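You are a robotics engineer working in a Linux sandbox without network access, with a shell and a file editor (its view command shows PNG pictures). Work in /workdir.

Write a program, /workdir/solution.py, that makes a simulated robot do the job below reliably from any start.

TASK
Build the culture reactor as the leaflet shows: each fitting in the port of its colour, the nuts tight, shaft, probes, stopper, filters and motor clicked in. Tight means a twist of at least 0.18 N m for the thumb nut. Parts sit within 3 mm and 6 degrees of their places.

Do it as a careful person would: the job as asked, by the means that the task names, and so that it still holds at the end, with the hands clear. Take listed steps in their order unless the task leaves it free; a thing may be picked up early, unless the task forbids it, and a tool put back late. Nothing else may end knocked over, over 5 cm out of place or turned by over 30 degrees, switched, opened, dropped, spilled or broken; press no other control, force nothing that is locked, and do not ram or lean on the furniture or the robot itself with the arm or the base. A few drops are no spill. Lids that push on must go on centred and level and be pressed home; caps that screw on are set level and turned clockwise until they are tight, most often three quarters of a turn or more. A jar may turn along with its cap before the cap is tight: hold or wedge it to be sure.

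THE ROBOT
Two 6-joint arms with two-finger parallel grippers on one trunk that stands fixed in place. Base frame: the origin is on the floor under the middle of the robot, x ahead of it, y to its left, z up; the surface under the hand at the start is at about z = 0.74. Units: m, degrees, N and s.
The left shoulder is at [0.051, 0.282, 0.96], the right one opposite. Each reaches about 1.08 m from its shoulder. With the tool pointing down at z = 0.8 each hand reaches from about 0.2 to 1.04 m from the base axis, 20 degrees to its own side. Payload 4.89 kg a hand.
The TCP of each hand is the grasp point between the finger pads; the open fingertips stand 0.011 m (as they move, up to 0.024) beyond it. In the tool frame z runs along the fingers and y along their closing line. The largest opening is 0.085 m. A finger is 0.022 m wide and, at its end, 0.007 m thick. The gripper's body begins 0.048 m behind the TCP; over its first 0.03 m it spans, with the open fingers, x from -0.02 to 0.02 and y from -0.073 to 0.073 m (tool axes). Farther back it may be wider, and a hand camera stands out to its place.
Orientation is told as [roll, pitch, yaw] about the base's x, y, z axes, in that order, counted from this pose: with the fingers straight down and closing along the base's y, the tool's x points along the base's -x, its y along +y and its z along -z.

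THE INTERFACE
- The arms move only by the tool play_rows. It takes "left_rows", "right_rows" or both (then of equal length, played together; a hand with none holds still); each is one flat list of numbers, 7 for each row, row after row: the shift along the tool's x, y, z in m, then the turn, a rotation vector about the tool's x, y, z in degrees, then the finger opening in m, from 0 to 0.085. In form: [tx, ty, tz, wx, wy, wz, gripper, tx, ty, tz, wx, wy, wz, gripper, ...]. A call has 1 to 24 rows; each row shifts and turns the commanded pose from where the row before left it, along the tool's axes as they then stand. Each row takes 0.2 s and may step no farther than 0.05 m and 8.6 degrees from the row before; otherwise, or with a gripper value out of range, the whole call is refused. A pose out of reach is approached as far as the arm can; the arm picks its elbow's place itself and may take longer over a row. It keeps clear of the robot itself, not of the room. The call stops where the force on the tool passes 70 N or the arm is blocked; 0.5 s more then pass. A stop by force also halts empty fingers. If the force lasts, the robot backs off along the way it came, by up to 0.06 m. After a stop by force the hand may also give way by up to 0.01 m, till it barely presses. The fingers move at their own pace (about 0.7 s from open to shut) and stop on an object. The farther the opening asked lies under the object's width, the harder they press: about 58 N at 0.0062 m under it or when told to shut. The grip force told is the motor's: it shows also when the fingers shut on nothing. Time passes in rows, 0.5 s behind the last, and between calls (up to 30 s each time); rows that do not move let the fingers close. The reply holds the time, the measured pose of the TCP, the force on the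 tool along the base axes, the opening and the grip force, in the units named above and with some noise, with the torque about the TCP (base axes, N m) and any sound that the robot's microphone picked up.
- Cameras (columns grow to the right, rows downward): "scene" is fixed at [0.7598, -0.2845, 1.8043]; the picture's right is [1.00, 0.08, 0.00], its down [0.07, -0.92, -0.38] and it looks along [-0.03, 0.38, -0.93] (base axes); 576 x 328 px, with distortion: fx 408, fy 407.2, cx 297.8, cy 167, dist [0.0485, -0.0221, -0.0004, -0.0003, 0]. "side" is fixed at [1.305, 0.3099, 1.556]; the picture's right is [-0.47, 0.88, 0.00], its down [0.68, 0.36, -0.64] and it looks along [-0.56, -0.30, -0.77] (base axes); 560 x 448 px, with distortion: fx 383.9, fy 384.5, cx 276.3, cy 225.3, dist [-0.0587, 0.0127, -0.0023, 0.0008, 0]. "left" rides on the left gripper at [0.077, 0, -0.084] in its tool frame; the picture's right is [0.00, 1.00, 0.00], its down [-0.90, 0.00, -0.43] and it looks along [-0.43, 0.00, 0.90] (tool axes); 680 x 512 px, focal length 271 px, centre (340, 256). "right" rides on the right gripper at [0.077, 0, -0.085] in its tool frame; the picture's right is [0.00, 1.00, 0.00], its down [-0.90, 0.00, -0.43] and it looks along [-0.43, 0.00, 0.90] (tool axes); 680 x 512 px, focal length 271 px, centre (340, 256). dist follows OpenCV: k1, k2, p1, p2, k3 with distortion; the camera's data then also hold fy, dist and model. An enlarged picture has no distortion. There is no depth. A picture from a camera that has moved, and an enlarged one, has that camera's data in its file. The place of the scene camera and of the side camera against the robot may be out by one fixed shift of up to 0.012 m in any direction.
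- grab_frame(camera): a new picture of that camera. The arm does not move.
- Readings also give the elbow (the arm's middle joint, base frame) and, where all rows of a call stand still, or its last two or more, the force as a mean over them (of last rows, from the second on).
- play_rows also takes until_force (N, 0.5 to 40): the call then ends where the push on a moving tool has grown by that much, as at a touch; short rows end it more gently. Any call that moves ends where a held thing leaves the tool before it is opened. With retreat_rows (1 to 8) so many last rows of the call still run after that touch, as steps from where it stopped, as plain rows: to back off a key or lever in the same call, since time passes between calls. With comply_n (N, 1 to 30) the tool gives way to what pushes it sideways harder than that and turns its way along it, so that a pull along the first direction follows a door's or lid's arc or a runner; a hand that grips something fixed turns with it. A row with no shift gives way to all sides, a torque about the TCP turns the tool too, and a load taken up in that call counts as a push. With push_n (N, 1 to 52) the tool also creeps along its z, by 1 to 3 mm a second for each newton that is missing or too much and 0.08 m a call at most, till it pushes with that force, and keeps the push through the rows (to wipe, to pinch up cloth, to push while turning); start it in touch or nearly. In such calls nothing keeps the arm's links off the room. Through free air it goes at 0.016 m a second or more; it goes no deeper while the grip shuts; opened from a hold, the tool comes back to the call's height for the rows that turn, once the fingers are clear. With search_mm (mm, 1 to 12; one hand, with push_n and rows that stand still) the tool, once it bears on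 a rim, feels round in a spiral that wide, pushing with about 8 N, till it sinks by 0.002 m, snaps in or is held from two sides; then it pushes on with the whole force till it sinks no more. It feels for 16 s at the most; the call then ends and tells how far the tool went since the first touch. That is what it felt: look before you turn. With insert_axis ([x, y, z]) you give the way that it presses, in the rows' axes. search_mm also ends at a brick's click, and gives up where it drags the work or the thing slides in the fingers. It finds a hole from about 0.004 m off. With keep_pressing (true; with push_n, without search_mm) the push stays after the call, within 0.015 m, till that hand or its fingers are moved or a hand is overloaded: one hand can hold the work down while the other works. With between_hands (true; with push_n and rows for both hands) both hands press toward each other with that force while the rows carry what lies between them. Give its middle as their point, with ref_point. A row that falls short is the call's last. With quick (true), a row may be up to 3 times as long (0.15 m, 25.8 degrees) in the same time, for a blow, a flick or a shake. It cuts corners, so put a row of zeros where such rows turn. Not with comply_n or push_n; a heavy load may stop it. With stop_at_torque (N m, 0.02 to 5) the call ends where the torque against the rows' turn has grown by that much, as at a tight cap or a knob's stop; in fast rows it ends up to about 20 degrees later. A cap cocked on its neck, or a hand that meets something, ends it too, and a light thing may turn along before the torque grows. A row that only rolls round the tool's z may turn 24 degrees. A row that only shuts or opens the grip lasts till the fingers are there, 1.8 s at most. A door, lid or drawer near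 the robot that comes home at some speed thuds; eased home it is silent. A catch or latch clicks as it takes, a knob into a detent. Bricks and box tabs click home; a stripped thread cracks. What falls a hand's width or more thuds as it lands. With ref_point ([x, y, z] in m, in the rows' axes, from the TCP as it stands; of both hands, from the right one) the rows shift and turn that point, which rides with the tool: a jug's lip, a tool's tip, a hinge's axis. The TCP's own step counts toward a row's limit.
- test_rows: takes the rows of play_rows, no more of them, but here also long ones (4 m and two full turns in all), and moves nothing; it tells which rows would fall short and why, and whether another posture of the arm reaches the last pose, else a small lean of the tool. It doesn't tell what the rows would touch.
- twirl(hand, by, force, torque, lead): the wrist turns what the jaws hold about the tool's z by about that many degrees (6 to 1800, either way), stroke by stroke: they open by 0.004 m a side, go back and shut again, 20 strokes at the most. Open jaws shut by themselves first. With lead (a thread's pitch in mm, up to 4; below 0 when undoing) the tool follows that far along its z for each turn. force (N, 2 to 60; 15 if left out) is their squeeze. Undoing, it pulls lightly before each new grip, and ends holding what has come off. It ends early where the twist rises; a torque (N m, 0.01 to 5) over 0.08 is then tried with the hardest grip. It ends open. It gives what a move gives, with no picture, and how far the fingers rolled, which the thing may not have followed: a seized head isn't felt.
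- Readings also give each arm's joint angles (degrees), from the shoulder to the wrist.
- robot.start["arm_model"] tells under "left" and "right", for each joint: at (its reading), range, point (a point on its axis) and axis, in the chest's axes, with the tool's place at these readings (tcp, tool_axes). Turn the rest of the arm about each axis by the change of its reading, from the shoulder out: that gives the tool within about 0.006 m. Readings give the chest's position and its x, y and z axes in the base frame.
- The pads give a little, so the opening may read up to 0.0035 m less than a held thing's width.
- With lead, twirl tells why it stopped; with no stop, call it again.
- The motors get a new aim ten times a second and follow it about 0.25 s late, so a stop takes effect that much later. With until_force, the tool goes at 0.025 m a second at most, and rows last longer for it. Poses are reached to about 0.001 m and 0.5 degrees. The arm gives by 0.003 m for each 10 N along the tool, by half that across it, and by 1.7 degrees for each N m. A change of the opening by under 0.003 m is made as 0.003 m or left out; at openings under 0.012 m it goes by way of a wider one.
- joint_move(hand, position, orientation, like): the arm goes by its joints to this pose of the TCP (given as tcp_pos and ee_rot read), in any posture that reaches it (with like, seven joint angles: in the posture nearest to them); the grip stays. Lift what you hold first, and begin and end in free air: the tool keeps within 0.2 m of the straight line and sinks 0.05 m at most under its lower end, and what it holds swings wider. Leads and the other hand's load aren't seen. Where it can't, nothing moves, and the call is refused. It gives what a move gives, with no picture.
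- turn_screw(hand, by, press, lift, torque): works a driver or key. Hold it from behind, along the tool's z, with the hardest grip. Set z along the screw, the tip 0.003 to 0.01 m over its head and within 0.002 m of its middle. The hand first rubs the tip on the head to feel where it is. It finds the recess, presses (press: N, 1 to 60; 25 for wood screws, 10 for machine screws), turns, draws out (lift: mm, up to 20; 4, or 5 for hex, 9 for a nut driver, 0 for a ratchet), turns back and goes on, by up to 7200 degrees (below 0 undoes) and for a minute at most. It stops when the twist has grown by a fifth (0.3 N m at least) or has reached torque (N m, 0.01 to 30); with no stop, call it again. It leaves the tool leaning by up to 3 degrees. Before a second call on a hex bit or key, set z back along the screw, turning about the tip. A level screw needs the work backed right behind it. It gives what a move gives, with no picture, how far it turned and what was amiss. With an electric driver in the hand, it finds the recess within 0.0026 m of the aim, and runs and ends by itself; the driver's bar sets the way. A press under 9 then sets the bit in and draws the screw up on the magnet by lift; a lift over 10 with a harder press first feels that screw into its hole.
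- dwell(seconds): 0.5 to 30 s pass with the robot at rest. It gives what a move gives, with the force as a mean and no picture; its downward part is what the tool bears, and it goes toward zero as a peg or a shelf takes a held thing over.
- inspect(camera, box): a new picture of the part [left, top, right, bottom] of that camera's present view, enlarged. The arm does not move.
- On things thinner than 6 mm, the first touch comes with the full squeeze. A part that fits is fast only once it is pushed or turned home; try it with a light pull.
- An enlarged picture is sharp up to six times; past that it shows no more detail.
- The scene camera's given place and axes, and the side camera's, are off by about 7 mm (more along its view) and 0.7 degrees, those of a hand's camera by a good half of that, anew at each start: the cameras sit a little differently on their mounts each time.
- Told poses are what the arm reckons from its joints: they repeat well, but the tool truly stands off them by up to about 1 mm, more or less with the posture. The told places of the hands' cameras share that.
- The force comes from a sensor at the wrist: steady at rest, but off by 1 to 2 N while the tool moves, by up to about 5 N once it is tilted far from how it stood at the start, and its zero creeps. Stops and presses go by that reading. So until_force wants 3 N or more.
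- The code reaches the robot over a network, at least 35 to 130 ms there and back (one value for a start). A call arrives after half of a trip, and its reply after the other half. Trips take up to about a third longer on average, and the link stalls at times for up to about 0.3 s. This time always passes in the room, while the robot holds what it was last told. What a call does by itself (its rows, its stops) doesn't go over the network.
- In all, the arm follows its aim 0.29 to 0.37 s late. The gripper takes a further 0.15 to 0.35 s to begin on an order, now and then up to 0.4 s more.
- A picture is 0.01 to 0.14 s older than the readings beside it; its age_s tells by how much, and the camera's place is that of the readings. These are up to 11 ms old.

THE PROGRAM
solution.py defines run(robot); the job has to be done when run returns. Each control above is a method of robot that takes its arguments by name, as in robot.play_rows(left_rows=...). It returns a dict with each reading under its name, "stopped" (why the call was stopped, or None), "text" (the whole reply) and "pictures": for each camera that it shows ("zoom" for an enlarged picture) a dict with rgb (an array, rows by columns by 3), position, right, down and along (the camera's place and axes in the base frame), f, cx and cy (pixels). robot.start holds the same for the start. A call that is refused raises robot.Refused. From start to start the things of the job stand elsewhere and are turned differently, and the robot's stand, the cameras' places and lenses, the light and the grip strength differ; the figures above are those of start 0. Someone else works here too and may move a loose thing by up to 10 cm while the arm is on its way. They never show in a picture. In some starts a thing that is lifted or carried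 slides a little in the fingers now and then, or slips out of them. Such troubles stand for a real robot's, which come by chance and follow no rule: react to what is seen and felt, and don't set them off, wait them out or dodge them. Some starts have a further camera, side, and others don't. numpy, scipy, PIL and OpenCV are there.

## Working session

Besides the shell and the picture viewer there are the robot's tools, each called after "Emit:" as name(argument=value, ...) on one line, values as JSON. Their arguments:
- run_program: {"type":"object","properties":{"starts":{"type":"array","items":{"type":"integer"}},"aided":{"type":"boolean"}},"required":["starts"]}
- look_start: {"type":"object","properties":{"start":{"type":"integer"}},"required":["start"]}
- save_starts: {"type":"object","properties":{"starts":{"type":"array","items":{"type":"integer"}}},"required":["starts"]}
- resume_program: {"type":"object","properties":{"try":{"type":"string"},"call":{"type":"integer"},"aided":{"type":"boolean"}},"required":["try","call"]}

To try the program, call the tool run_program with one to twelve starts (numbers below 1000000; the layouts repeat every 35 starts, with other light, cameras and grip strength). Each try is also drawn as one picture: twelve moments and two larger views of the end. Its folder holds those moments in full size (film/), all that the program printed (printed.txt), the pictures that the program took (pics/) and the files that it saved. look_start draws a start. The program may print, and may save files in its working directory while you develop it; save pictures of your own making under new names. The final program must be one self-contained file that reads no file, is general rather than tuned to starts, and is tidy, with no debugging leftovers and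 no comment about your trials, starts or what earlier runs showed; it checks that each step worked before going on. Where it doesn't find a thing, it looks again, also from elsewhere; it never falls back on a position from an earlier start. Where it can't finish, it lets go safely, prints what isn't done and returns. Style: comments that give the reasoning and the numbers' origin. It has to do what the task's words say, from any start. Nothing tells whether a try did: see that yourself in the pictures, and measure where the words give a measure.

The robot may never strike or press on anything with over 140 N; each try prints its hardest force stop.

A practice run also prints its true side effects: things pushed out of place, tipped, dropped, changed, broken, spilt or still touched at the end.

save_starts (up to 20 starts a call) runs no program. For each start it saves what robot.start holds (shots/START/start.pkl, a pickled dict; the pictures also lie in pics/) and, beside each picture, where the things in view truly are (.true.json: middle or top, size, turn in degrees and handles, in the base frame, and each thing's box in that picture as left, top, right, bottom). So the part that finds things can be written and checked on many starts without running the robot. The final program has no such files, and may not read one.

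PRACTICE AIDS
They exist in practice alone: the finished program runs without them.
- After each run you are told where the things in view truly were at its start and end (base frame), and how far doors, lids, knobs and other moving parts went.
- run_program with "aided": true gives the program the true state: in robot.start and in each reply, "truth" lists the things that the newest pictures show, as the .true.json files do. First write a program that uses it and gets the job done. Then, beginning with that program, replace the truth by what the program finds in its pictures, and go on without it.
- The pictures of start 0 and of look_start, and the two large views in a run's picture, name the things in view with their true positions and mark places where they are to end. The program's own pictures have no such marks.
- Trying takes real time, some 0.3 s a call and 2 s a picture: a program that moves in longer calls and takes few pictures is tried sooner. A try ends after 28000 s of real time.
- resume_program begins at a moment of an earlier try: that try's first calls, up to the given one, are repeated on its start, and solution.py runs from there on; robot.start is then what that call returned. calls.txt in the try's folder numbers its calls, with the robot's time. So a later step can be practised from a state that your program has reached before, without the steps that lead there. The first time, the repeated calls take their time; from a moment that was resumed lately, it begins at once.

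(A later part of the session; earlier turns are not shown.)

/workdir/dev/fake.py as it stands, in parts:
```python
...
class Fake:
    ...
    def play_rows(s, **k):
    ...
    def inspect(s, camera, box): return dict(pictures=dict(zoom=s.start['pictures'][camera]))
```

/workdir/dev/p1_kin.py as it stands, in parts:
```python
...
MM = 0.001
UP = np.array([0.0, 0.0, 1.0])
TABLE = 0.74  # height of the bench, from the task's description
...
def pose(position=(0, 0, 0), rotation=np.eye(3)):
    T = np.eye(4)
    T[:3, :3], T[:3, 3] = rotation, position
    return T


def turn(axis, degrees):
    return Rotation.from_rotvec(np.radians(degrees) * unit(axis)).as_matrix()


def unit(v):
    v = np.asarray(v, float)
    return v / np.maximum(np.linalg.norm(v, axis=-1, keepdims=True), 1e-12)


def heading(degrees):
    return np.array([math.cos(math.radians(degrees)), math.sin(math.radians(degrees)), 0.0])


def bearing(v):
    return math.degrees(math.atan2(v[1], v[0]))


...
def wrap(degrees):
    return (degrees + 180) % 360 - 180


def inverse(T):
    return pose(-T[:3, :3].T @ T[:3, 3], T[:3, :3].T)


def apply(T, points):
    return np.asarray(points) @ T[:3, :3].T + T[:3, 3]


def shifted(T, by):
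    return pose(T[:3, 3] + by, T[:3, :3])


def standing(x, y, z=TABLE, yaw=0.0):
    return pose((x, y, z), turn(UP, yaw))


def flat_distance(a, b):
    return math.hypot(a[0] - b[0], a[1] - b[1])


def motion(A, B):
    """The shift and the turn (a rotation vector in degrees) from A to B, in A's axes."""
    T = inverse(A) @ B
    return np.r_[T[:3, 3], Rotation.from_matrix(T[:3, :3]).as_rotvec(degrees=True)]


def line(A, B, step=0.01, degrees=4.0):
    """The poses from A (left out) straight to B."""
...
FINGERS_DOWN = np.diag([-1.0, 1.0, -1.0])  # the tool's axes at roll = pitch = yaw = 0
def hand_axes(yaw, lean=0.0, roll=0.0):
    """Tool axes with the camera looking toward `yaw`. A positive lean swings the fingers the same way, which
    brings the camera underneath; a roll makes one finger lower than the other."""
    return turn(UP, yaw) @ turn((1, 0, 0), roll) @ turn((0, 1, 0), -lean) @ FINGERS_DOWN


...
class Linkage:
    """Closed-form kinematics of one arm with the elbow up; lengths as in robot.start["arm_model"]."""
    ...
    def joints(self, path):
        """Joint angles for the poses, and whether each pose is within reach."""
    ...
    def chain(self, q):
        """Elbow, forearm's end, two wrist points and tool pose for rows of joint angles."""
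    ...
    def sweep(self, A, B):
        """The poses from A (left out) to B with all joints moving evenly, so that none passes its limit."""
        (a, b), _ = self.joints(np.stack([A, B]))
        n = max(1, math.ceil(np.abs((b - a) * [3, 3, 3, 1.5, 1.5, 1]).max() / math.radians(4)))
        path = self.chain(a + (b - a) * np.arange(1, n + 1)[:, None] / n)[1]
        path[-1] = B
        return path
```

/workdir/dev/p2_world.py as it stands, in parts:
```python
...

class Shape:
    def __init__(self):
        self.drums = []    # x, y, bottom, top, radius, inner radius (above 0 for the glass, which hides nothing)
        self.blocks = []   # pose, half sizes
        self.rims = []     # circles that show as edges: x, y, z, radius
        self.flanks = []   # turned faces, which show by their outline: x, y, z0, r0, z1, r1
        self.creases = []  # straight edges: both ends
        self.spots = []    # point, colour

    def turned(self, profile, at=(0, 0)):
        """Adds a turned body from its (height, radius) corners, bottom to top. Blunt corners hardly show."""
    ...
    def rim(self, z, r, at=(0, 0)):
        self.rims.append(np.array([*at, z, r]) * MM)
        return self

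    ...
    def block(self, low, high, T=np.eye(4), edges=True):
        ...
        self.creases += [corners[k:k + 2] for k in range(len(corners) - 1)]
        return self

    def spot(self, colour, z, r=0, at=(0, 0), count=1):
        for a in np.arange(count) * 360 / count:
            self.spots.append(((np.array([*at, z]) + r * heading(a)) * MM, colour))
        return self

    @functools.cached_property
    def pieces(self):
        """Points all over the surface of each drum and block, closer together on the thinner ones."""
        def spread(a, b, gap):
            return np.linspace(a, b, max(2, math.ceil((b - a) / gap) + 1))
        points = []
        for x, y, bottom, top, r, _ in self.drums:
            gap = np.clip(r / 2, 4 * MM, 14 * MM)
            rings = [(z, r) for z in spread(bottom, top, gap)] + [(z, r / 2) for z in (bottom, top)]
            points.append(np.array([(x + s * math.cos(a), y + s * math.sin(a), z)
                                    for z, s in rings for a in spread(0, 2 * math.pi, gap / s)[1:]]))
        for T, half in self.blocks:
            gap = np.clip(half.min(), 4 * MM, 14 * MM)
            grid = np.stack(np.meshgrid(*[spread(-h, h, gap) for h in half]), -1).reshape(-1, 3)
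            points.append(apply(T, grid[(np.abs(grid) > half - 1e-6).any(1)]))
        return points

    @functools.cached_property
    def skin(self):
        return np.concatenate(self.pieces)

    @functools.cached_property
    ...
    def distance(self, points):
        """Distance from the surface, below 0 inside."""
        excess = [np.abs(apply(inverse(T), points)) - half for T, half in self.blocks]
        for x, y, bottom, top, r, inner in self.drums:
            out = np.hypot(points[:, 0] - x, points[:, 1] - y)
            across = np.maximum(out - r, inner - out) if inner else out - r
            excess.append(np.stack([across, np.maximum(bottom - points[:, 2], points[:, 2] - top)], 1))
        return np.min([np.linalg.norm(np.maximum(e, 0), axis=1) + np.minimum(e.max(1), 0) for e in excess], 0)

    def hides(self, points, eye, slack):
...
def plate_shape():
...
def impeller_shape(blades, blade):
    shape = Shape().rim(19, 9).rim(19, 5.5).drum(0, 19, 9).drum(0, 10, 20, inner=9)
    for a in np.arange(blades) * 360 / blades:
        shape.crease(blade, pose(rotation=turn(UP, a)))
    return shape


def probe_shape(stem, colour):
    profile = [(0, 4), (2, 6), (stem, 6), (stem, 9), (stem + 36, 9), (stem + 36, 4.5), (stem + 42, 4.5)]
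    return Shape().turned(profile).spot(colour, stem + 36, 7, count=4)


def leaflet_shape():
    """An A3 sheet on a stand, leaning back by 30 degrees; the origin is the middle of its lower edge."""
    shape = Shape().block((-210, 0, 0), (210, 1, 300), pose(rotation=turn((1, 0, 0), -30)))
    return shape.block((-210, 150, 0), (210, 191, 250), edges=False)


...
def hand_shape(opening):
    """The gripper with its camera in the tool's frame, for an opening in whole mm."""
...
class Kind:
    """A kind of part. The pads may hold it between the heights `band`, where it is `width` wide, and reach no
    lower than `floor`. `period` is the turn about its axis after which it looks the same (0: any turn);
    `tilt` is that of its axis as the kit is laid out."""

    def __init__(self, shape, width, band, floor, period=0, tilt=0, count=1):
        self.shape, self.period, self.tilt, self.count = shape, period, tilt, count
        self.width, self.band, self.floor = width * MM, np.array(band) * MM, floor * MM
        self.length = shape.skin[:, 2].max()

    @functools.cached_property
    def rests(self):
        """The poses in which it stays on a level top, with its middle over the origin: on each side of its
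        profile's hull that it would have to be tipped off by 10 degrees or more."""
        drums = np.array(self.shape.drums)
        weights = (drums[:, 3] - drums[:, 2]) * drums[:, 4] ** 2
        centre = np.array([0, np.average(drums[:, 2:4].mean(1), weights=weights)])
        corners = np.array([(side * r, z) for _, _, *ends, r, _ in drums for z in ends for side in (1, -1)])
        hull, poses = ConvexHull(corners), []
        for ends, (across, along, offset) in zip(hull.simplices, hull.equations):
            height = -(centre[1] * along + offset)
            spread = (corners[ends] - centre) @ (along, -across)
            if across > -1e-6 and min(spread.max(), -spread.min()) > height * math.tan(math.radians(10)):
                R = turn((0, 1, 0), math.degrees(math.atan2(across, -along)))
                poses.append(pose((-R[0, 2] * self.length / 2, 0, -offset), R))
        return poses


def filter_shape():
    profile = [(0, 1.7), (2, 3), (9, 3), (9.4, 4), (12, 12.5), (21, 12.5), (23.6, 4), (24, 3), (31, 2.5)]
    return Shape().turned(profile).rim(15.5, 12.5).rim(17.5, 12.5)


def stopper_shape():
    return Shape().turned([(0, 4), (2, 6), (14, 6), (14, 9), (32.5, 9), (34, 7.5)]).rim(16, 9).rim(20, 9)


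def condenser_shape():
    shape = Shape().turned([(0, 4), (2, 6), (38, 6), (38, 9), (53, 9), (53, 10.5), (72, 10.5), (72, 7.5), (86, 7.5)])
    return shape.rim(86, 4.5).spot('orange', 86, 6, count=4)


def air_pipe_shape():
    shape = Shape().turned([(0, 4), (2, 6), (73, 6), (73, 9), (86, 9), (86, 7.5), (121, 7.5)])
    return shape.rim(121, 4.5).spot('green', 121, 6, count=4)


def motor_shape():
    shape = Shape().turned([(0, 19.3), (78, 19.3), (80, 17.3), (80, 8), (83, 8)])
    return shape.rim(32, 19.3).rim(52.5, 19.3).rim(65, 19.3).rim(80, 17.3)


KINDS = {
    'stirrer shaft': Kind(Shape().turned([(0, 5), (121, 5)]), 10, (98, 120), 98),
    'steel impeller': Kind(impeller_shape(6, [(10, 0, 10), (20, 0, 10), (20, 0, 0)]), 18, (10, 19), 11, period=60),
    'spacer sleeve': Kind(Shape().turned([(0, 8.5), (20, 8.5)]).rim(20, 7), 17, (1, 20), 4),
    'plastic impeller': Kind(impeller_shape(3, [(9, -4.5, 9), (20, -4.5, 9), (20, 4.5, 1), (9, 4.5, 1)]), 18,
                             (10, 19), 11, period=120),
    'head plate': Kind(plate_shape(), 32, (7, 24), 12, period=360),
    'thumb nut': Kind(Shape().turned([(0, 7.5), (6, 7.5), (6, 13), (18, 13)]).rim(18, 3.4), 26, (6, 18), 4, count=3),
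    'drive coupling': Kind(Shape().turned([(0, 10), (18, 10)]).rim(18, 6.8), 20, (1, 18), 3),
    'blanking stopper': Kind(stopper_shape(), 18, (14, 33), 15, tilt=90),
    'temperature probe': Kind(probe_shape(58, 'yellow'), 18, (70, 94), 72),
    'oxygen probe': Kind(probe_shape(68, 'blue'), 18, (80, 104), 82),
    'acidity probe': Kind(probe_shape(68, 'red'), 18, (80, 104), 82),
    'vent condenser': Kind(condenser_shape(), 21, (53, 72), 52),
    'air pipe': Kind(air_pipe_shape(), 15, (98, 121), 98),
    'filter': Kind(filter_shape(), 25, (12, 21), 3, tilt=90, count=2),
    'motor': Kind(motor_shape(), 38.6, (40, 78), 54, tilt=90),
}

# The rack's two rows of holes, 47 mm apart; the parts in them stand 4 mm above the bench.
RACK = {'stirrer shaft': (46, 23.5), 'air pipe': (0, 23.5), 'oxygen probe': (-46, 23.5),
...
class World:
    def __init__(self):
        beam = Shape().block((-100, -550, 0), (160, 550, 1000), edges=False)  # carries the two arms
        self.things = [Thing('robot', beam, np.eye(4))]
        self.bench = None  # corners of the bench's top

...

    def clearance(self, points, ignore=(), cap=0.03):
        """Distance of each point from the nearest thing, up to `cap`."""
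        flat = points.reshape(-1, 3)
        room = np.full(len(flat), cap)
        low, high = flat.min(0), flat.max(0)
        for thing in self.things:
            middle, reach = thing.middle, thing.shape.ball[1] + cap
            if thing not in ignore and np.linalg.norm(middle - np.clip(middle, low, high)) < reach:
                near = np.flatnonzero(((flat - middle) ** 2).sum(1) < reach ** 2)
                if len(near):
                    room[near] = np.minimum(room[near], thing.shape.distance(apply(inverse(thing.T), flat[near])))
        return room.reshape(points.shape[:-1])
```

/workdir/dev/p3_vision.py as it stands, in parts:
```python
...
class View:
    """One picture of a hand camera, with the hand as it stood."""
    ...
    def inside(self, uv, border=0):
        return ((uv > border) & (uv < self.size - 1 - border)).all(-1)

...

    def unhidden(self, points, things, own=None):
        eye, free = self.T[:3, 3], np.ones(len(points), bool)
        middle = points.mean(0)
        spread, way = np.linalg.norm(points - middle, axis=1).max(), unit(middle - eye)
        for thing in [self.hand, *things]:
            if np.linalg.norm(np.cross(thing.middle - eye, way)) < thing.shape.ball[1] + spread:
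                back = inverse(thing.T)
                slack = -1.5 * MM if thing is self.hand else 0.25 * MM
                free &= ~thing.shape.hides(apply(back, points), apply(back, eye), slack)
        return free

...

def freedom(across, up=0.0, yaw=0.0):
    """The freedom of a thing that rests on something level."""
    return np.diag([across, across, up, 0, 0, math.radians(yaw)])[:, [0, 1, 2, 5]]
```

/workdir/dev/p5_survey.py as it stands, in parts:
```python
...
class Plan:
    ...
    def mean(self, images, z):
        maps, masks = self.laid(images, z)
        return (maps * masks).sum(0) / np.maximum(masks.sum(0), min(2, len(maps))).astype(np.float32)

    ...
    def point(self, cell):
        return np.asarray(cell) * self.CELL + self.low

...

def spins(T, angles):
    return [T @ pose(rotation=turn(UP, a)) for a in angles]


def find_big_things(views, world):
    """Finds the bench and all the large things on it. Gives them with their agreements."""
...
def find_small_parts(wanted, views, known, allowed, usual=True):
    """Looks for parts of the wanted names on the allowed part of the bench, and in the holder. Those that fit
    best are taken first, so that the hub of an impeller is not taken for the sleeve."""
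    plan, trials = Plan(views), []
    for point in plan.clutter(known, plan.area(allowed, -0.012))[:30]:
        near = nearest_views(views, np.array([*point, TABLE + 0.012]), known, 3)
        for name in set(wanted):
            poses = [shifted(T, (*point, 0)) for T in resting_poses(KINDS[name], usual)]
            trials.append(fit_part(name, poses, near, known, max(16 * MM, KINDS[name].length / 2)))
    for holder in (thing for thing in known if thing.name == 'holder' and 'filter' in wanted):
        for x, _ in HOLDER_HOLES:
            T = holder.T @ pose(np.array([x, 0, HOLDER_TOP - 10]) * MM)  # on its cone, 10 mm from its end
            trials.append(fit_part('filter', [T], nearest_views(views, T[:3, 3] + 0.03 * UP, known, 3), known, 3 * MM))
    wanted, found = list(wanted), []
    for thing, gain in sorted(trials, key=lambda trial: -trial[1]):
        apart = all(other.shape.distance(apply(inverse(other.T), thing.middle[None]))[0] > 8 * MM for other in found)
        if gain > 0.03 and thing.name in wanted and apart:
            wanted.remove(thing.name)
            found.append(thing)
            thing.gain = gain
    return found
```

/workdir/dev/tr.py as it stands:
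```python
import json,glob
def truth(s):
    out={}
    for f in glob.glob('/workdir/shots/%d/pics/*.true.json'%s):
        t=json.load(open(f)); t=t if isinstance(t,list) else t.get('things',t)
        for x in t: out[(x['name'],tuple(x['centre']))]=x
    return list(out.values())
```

```bash
cd /workdir/dev; python - <<'E'
s=open('p2_world.py').read()
s=s.replace('''    @functools.cached_property
    def ball(self):
        """Middle and radius of a ball round the shape."""
        middle = (self.skin.min(0) + self.skin.max(0)) / 2
        return middle, np.linalg.norm(self.skin - middle, axis=1).max()

    def distance(self, points):
        """Distance from the surface, below 0 inside."""
        excess =''','''    @functools.cached_property
    def box(self):
        return np.array([self.skin.min(0), self.skin.max(0)])

    @functools.cached_property
    def ball(self):
        """Middle and radius of a ball round the shape."""
        return self.box.mean(0), np.linalg.norm(self.skin - self.box.mean(0), axis=1).max()

    def distance(self, points, cap):
        """Distance from the surface, up to `cap`; below 0 inside."""
        distance, near = np.full(len(points), cap), within(points, self.box, cap)
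        points = points[near]
        excess =''')
s=s.replace('''        return np.min([np.linalg.norm(np.maximum(e, 0), axis=1) + np.minimum(e.max(1), 0) for e in excess], 0)
''','''        each = [np.linalg.norm(np.maximum(e, 0), axis=1) + np.minimum(e.max(1), 0) for e in excess]
        distance[near] = np.minimum(np.min(each, 0), cap)
        return distance
''')
s=s.replace('''class Shape:
    def __init__(self):
''','''def within(points, box, border):
    return ((points > box[0] - border) & (points < box[1] + border)).all(-1)


class Shape:
    def __init__(self, margin=0):
        self.margin = margin * MM  # extra room that the hand leaves it
''')
s=s.replace("shape = Shape().block((-210, 0, 0), (210, 1, 300)","shape = Shape(margin=15).block((-210, 0, 0), (210, 1, 300)")
s=s.replace('''    """A kind of part. The pads may hold it between the heights `band`, where it is `width` wide, and reach no
    lower than `floor`. `period` is the turn about its axis after which it looks the same (0: any turn);
    `tilt` is that of its axis as the kit is laid out."""

    def __init__(self, shape, width, band, floor, period=0, tilt=0, count=1):
        self.shape, self.period, self.tilt, self.count = shape, period, tilt, count
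        self.width, self.band, self.floor = width * MM, np.array(band) * MM, floor * MM
''','''    """A kind of part. It is `width` wide where the pads hold it, and the fingertips reach down to one of the
    heights `lows`, the first if there is room. The hand may lean by up to `lean` when it puts the part in.
    `period` is the turn about its axis after which it looks the same (0: any turn); `tilt` is that of its axis
    as the kit is laid out."""

    def __init__(self, shape, width, lows, lean=0, period=0, tilt=0, count=1):
        self.shape, self.lean, self.period, self.tilt, self.count = shape, lean, period, tilt, count
        self.width, self.lows = width * MM, np.array(lows) * MM
''')
a=s.index('KINDS = {'); b=s.index("# The rack's two rows")
s=s[:a]+'''KINDS = {
    'stirrer shaft': Kind(Shape().turned([(0, 5), (121, 5)]), 10, (94, 102), lean=60),
    'steel impeller': Kind(impeller_shape(6, [(10, 0, 10), (20, 0, 10), (20, 0, 0)]), 18, (11.5,), period=60),
    'spacer sleeve': Kind(Shape().turned([(0, 8.5), (20, 8.5)]).rim(20, 7), 17, (4,)),
    'plastic impeller': Kind(impeller_shape(3, [(9, -4.5, 9), (20, -4.5, 9), (20, 4.5, 1), (9, 4.5, 1)]), 18, (11.5,),
                             period=120),
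    'head plate': Kind(plate_shape(), 32, (12.5,), lean=30, period=360),
    'thumb nut': Kind(Shape().turned([(0, 7.5), (6, 7.5), (6, 13), (18, 13)]).rim(18, 3.4), 26, (5,), count=3),
    'drive coupling': Kind(Shape().turned([(0, 10), (18, 10)]).rim(18, 6.8), 20, (4.5,)),
    'blanking stopper': Kind(stopper_shape(), 18, (13, 16, 19), lean=60, tilt=90),
    'temperature probe': Kind(probe_shape(58, 'yellow'), 18, (74, 80), lean=60),
    'oxygen probe': Kind(probe_shape(68, 'blue'), 18, (84, 90), lean=60),
    'acidity probe': Kind(probe_shape(68, 'red'), 18, (84, 90), lean=60),
    'vent condenser': Kind(condenser_shape(), 21, (54, 59), lean=60),
    'air pipe': Kind(air_pipe_shape(), 15, (96, 104), lean=60),
    'filter': Kind(filter_shape(), 25, (6, 9, 12.5), lean=60, tilt=90, count=2),
    'motor': Kind(motor_shape(), 38.6, (36, 56), tilt=90),
}

'''+s[b:]
a=s.index('    def clearance(self')
s=s[:a]+'''    def apart_from(self, *things):
        return [t for t in self.things if t not in things]

    def near(self, points, reach, ignore):
        box = np.array([points.min(0), points.max(0)])
        return [t for t in self.apart_from(*ignore) if within(t.middle, box, t.shape.ball[1] + t.shape.margin + reach)]

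    def clearance(self, points, ignore, cap):
        """Distance of each point from the nearest thing, up to `cap`. The bench's height is known better than
        the things' places, so it is counted as 2 mm farther off."""
        flat = points.reshape(-1, 3)
        room = np.minimum(flat[:, 2] - TABLE + 2 * MM, cap)
        for thing in self.near(flat, cap, ignore):
            margin = thing.shape.margin
            room = np.minimum(room, thing.shape.distance(apply(inverse(thing.T), flat), cap + margin) - margin)
        return room.reshape(points.shape[:-1])

    def room(self, shape, path, ignore, cap=0.02):
        """The least clearance of the shape in each of the poses."""
        skins = shape.skin @ path[:, :3, :3].transpose(0, 2, 1) + path[:, None, :3, 3]
        room = self.clearance(skins, ignore, cap).min(1)
        slim = [apply(t.T, t.shape.skin) for t in self.near(skins.reshape(-1, 3), cap, ignore) if not t.shape.margin]
        if slim:  # a stud could pass between the shape's points, so the things' points are tried as well
            slim = np.concatenate(slim)
            for k, (T, skin) in enumerate(zip(path, skins)):
                points = slim[within(slim, (skin.min(0), skin.max(0)), cap)]
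                if len(points) and room[k] > 0:
                    room[k] = min(room[k], shape.distance(apply(inverse(T), points), cap).min())
        return room
'''
s=s.replace("beam = Shape().block((-100, -550, 0), (160, 550, 1000), edges=False)","beam = Shape(margin=20).block((-100, -550, 800), (160, 550, 1000), edges=False)")
open('p2_world.py','w').write(s)

s=open('p3_vision.py').read()
a=s.index('def freedom(')
s=s[:a]+'''def freedom(across, up=0.0, yaw=0.0, tilt=0.0):
    """The freedom of a thing that rests on something level."""
    return np.diag([across, across, up, *np.radians([tilt, tilt, yaw])])
'''
s=s.replace("def unhidden(self, points, things, own=None):","def unhidden(self, points, things):")
open('p3_vision.py','w').write(s)
s=open('p5_survey.py').read()
s=s.replace("thing.middle[None]))[0] > 8 * MM","thing.middle[None]), 0.01)[0] > 8 * MM").replace("            thing.gain = gain\n","            thing.gain = gain  # dev\n")
open('p5_survey.py','w').write(s)
s=open('p1_kin.py').read()
s=s.replace('''def standing(x, y''','''def raised(path, by):
    return path + np.outer([0, 0, by, 0], [0, 0, 0, 1])


def spins(T, angles):
    """The pose turned about its own z by each of the angles."""
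    return np.array([T @ pose(rotation=turn(UP, a)) for a in angles])


def standing(x, y''')
s+='''

LOG = []  # dev
def log(*a):  # dev
    for f in LOG: f(*a)  # dev
def mm(v): return np.round(np.asarray(v) * 1e3, 1).tolist()  # dev
def dm(A, B): m = motion(A, B); return mm(A[:3, :3] @ m[:3]), np.round(A[:3, :3] @ m[3:], 1).tolist()  # dev
'''
open('p1_kin.py','w').write(s)
s=open('p5_survey.py').read()
s=s.replace('''def spins(T, angles):
    return [T @ pose(rotation=turn(UP, a)) for a in angles]


''','')
open('p5_survey.py','w').write(s)
E
cat > p4_arm.py <<'E'
from p3_vision import *


# ---------------------------------------------------------------- one arm

class Trouble(Exception):
    """A step went wrong; it can be tried again after a new look."""


OPEN = 0.085
CAMERA = pose((0.077, 0, -0.084), np.array([[0, -0.903, -0.43], [1, 0, 0], [0, -0.43, 0.903]]))  # in the tool
PICTURE, FOCAL = np.array([680, 512]), 271
CRUISE = 1.12  # TCP height that passes over everything; the leaflet, the tallest thing, ends at 1.0
TIGHT, ROOMY = 3 * MM, 15 * MM  # room to keep when going straight up or down, and when travelling


def viewpoint(point, yaw, lean, off, distance):
    """The hand's pose from which the camera sees the point at that distance, `off` degrees from the tool's z
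    toward the fingers."""
    axes = hand_axes(yaw, lean)
    ray = axes @ turn((0, 1, 0), -off) @ UP
    return pose(point - distance * ray - axes @ CAMERA[:3, 3], axes)


class Arm:
    def __init__(self, robot, side, world):
        self.robot, self.side, self.world = robot, side, world
        self.sign = 1 if side == 'left' else -1
        self.linkage = Linkage((0.06, 0.42 * self.sign, 0.96))  # the first joint, from robot.start["arm_model"]
        self.home = pose((0.32, 0.55 * self.sign, 1.15), hand_axes(0))  # out of the other arm's way
        self.camera_fix = np.eye(4)
        self.held, self.hold = None, None  # the part in the fingers and its pose in the tool's frame
        self.heard = ''
        self.read(robot.start)
        self.aim, self.grip = self.at, min(self.opening, OPEN)  # what the arm was last told

    def read(self, reply):
        axes = Rotation.from_euler('xyz', reply[self.side + '_ee_rot'], degrees=True).as_matrix() @ FINGERS_DOWN
        self.at = pose(reply[self.side + '_tcp_pos'], axes)
        self.force, self.torque = (np.array(reply[f'{self.side}_wrist_{what}']) for what in ('force', 'torque'))
        self.opening = reply[self.side + '_opening']
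        self.heard += ' '.join(text for text in reply.get('text', '').split('\n') if 'heard' in text)
        if self.held:
            self.held.T = self.at @ self.hold
        return reply

    # ---- moving

    def play(self, path=(), grip=None, still=0, step=0.04, degrees=8.2, **options):
        """Runs through the poses in rows of at most that step and turn. Gives the reason of an early stop."""
        self.grip = self.grip if grip is None else float(np.clip(grip, 0, OPEN))
        fine = [T for A, B in zip([self.aim, *path], path) for T in line(A, B, step / 4, degrees / 4)]
        rows, stopped = [], None
        for T, following in itertools.zip_longest(fine, fine[1:]):
            farther = np.full(6, np.inf) if following is None else motion(self.aim, following)
            if np.linalg.norm(farther[:3]) > step or np.linalg.norm(farther[3:]) > degrees:
                rows.append([*motion(self.aim, T), self.grip])
                self.aim = T
        rows += [[0] * 6 + [self.grip]] * still
        for k in range(0, len(rows), 24):
            flat = [round(float(value), 7) for row in rows[k:k + 24] for value in row]
            stopped = self.read(self.robot.play_rows(**{self.side + '_rows': flat}, **options))['stopped']
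            if stopped:
                break
        if stopped or 'push_n' in options:
            self.aim = self.at
        if self.held and self.opening < self.held.kind.width - 4 * MM:
            name, self.held.lost, self.held = self.held.name, True, None
            raise Trouble(f'the {name} slipped out of the fingers')
        return stopped

    def move(self, path=(), **options):
        stopped = self.play(path, **options)
        if stopped:
            raise Trouble(stopped)

    def steer(self, T, **options):
        """Goes straight to a pose near by, allowing for how far the arm now stands off its aim: sag and the
        joints' play, which change little while it keeps going the same way."""
        allowed = pose(T[:3, 3] + self.aim[:3, 3] - self.at[:3, 3], self.aim[:3, :3] @ self.at[:3, :3].T @ T[:3, :3])
        return self.play([allowed], **options)

    def room(self, path, opening, ignore=()):
        """For each pose, how far the hand, its load and the wrist stay from everything else."""
        ignore = [*ignore, self.held]
        elbow, fore, first, second = self.linkage.chain(self.linkage.joints(path)[0])[0]
        housings = np.stack([(elbow + fore) / 2, (elbow + 3 * fore) / 4, fore, first, second], 1)
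        room = self.world.clearance(housings, ignore, 0.085).min(1) - 0.065  # the wrist's housings as balls
        return np.minimum(room, self.world.room(hand_shape(round(opening / MM)), path, ignore))

    def laden_room(self, path, opening):
        if not self.held:
            return self.room(path, opening)
        return np.minimum(self.room(path, self.opening), self.world.room(self.held.shape, path @ self.hold, [self.held]))

    def climb(self, T, z):
        """The poses from T up to that height, drawing back toward the shoulder only as far as the reach demands."""
        path = [T]
        for _ in range(math.ceil((z - T[2, 3]) / 0.01)):
            back = unit((self.linkage.foot - path[-1][:3, 3]) * (1, 1, 0))
            steps = np.array([shifted(path[-1], 0.01 * UP + k * back) for k in np.arange(0, 0.03, 0.002)])
            reached = self.linkage.joints(steps)[1]
            if not reached.any():
                break
            path.append(steps[reached.argmax()])
        return np.array(path)

    def go(self, T, grip=None):
        """Goes up, across and down to the pose, as low as leaves room. The grip changes on the way across."""
        grip = self.grip if grip is None else grip
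        top = max(self.aim[2, 3], T[2, 3])
        for z in (0, top, top + 0.04, top + 0.09, max(top + 0.14, CRUISE), CRUISE + 0.13):
            up, down = self.climb(self.aim, z), self.climb(T, z)
            across = self.linkage.sweep(up[-1], down[-1])
            if self.laden_room(across[::-2], max(grip, self.grip)).min() < ROOMY:
                continue
            rooms = self.laden_room(up[::2], self.grip), self.laden_room(down[::2], grip)
            if all(room.min() > min(TIGHT, room[0] - 1 * MM) for room in rooms):
                self.move(up[1:], step=0.03)
                self.move(across, grip=grip)
                self.move(down[-2::-1], step=0.03)
                return
        raise Trouble('there is no clear way for the hand')

    def rise(self, by):
        self.move(self.climb(self.aim, self.aim[2, 3] + by)[1:], step=0.02)

    def park(self):
        if np.abs(self.aim - self.home).max() > 0.01:
            self.go(self.home)

    # ---- looking

    def picture(self, box):
        reply = self.robot.inspect(camera=self.side, box=[int(round(edge)) for edge in box])
        return View(reply['pictures']['zoom'], self)

    def look(self, point, radius):
        """An enlarged picture that holds a ball of that radius round the point. It is taken once the arm is at
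        rest, since a picture is older than the readings that tell the camera's place."""
        self.move(still=1)
        seen = apply(inverse(self.at @ CAMERA @ self.camera_fix), point)
        slant = np.linalg.norm(seen) / seen[2]  # things look stretched toward the picture's border
        half = PICTURE / 2 * np.clip(radius * FOCAL * slant / seen[2] / (PICTURE[1] / 2), 1 / 6, 1)
        middle = np.clip(seen[:2] / seen[2] * FOCAL + PICTURE / 2, half, PICTURE - half)
        return self.picture([*(middle - half), *(middle + half)])

    def sees(self, path, point, ignore):
        """From which of the poses the camera has a free line to the point."""
        eyes = (path @ CAMERA)[:, :3, 3]
        sight = point + unit(eyes - point)[:, None] * np.arange(0.012, 0.15, 0.006)[:, None]
        return self.world.clearance(sight, [*ignore, self.held], 0.01).min(1) > 3 * MM

    def peer(self, thing, point, radius, distance, yaw=None, slant=10):
        """Goes to where the camera sees the point from about that distance, yaw and slant, and takes a picture."""
        yaw = bearing(-self.aim[:3, 0]) if yaw is None else yaw
        choices = np.array(list(itertools.product(range(0, 360, 15), (-20, 0, 20, 35), (0, 10, 25), (1, 1.4, 2))))
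        poses = np.array([viewpoint(point, y, lean, off, distance * far) for y, lean, off, far in choices])
        y, lean, off, far = choices.T
        cost = np.abs(wrap(y - yaw)) / 6 + np.abs(lean) + np.abs(lean + off - slant) + 50 * far
        cost += 100 * ~self.sees(poses, point, [thing])
        order = [k for k in np.argsort(cost) if self.linkage.joints(poses[k])[1][0]]
        for k in order[:200]:
            if self.laden_room(poses[k:k + 1], self.grip)[0] > ROOMY:
                self.go(poses[k])
                return self.look(point, radius)
        raise Trouble(f'the camera cannot be brought to the {thing.name}')
E
python - <<'E'
import sys; sys.path.insert(0,'/workdir/dev')
from p4_arm import *
L=Linkage((.06,.42,.96))
for lean in (0,15,30,45,60):
    out=[]
    for z in (.76,.8,.86,.92,.98,1.04,1.1):
        best=0
        for r in np.arange(.8,1.2,.002):
            P=np.array([pose((.06+r,.42,z),hand_axes(y+f,lean*(1 if f==0 else -1))) for y in range(-45,46,15) for f in (0,180)])
            ok=L.joints(P)[1]
            if lean>=45: ok=ok[1::2]
            if ok.any(): best=r
        out.append(round(best,3))
    print(lean,out)
from tr import truth
o=[]
for s in range(35):
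    T={x['name']:x for x in truth(s)}; f=lambda n,sg: round(flat_distance(T[n]['centre'],(.06,.42*sg)),2)
    o.append('%d:b%.2f/%.2f p%.2f/%.2f'%(s,f('reactor base',1),f('reactor base',-1),f('head plate',1),f('head plate',-1)))
print('  '.join(o))
E
```

```text
0 [np.float64(0.918), np.float64(0.916), np.float64(0.908), np.float64(0.894), np.float64(0.876), np.float64(0.854), np.float64(0.826)]
15 [np.float64(0.98), np.float64(0.978), np.float64(0.972), np.float64(0.962), np.float64(0.946), np.float64(0.926), np.float64(0.902)]
30 [np.float64(1.026), np.float64(1.028), np.float64(1.026), np.float64(1.018), np.float64(1.008), np.float64(0.992), np.float64(0.97)]
45 [np.float64(1.054), np.float64(1.056), np.float64(1.058), np.float64(1.056), np.float64(1.05), np.float64(1.038), np.float64(1.022)]
60 [np.float64(1.06), np.float64(1.066), np.float64(1.074), np.float64(1.076), np.float64(1.074), np.float64(1.068), np.float64(1.056)]
0:b0.73/0.83 p1.04/1.09  1:b0.93/0.99 p1.03/1.17  2:b0.84/0.94 p0.92/1.28  3:b0.81/0.98 p0.99/1.27  4:b0.90/0.96 p1.06/1.26  5:b0.87/1.05 p1.03/1.31  6:b0.82/0.74 p1.02/1.00  7:b0.79/0.97 p0.91/1.17  8:b0.77/1.02 p1.01/1.26  9:b0.77/0.80 p1.05/1.15  10:b0.84/0.92 p0.99/1.25  11:b0.86/0.98 p1.01/1.20  12:b0.77/0.93 p0.90/1.14  13:b0.79/0.91 p1.03/1.26  14:b0.82/0.93 p0.93/1.15  15:b0.93/0.97 p1.04/1.20  16:b0.78/0.75 p1.07/0.98  17:b0.92/0.96 p1.06/1.24  18:b0.87/0.95 p1.03/1.28  19:b0.91/1.02 p1.03/1.28  20:b0.82/0.95 p0.95/1.15  21:b0.87/1.01 p1.04/1.29  22:b0.89/0.80 p1.09/0.99  23:b0.83/0.93 p0.99/1.20  24:b0.78/0.78 p1.02/1.00  25:b0.78/0.77 p1.05/1.02  26:b0.88/0.97 p0.96/1.20  27:b0.82/0.96 p0.97/1.20  28:b0.86/0.94 p0.97/1.15  29:b0.76/0.94 p0.94/1.15  30:b0.81/0.91 p0.95/1.17  31:b0.91/0.95 p1.07/1.24  32:b0.77/0.97 p0.91/1.19  33:b0.88/1.06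 p1.00/1.37  34:b0.80/0.95 p0.92/1.20
```

```bash
cd /workdir/dev; python - <<'E'
import sys; sys.path.insert(0,'/workdir/dev')
from p4_arm import *
from tr import truth
o=[]
for s in range(35):
    T={x['name']:x for x in truth(s)}; p=T['head plate']; c=np.array(p['centre'])-.013*heading(p['yaw']+90)
    far=max(min(flat_distance(x['centre'],(.06,.42*g)) for g in (1,-1)) for x in truth(s) if x['name'] not in ('head plate','reactor base'))
    o.append((round(min(flat_distance(c,(.06,.42*g)) for g in (1,-1)),3),s,round(far,2)))
print(sorted(o)[::-1])
E
```

```text
[(1.066, 17, 0.99), (1.065, 4, 0.97), (1.059, 31, 1.06), (1.045, 21, 0.94), (1.041, 5, 0.82), (1.038, 1, 0.86), (1.036, 13, 0.95), (1.034, 9, 0.91), (1.031, 15, 0.89), (1.023, 11, 1.01), (1.023, 0, 0.86), (1.02, 19, 0.9), (1.016, 18, 0.9), (1.015, 25, 0.83), (1.013, 24, 0.85), (1.007, 33, 1.01), (0.997, 8, 1.06), (0.987, 22, 0.97), (0.983, 6, 0.87), (0.982, 16, 0.99), (0.982, 10, 0.94), (0.979, 27, 0.98), (0.979, 3, 0.87), (0.974, 23, 0.94), (0.963, 28, 0.87), (0.963, 26, 0.87), (0.959, 30, 0.88), (0.94, 20, 0.96), (0.933, 14, 0.79), (0.929, 29, 0.95), (0.923, 2, 0.97), (0.918, 34, 0.93), (0.904, 32, 0.89), (0.901, 7, 0.94), (0.892, 12, 0.99)]
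```

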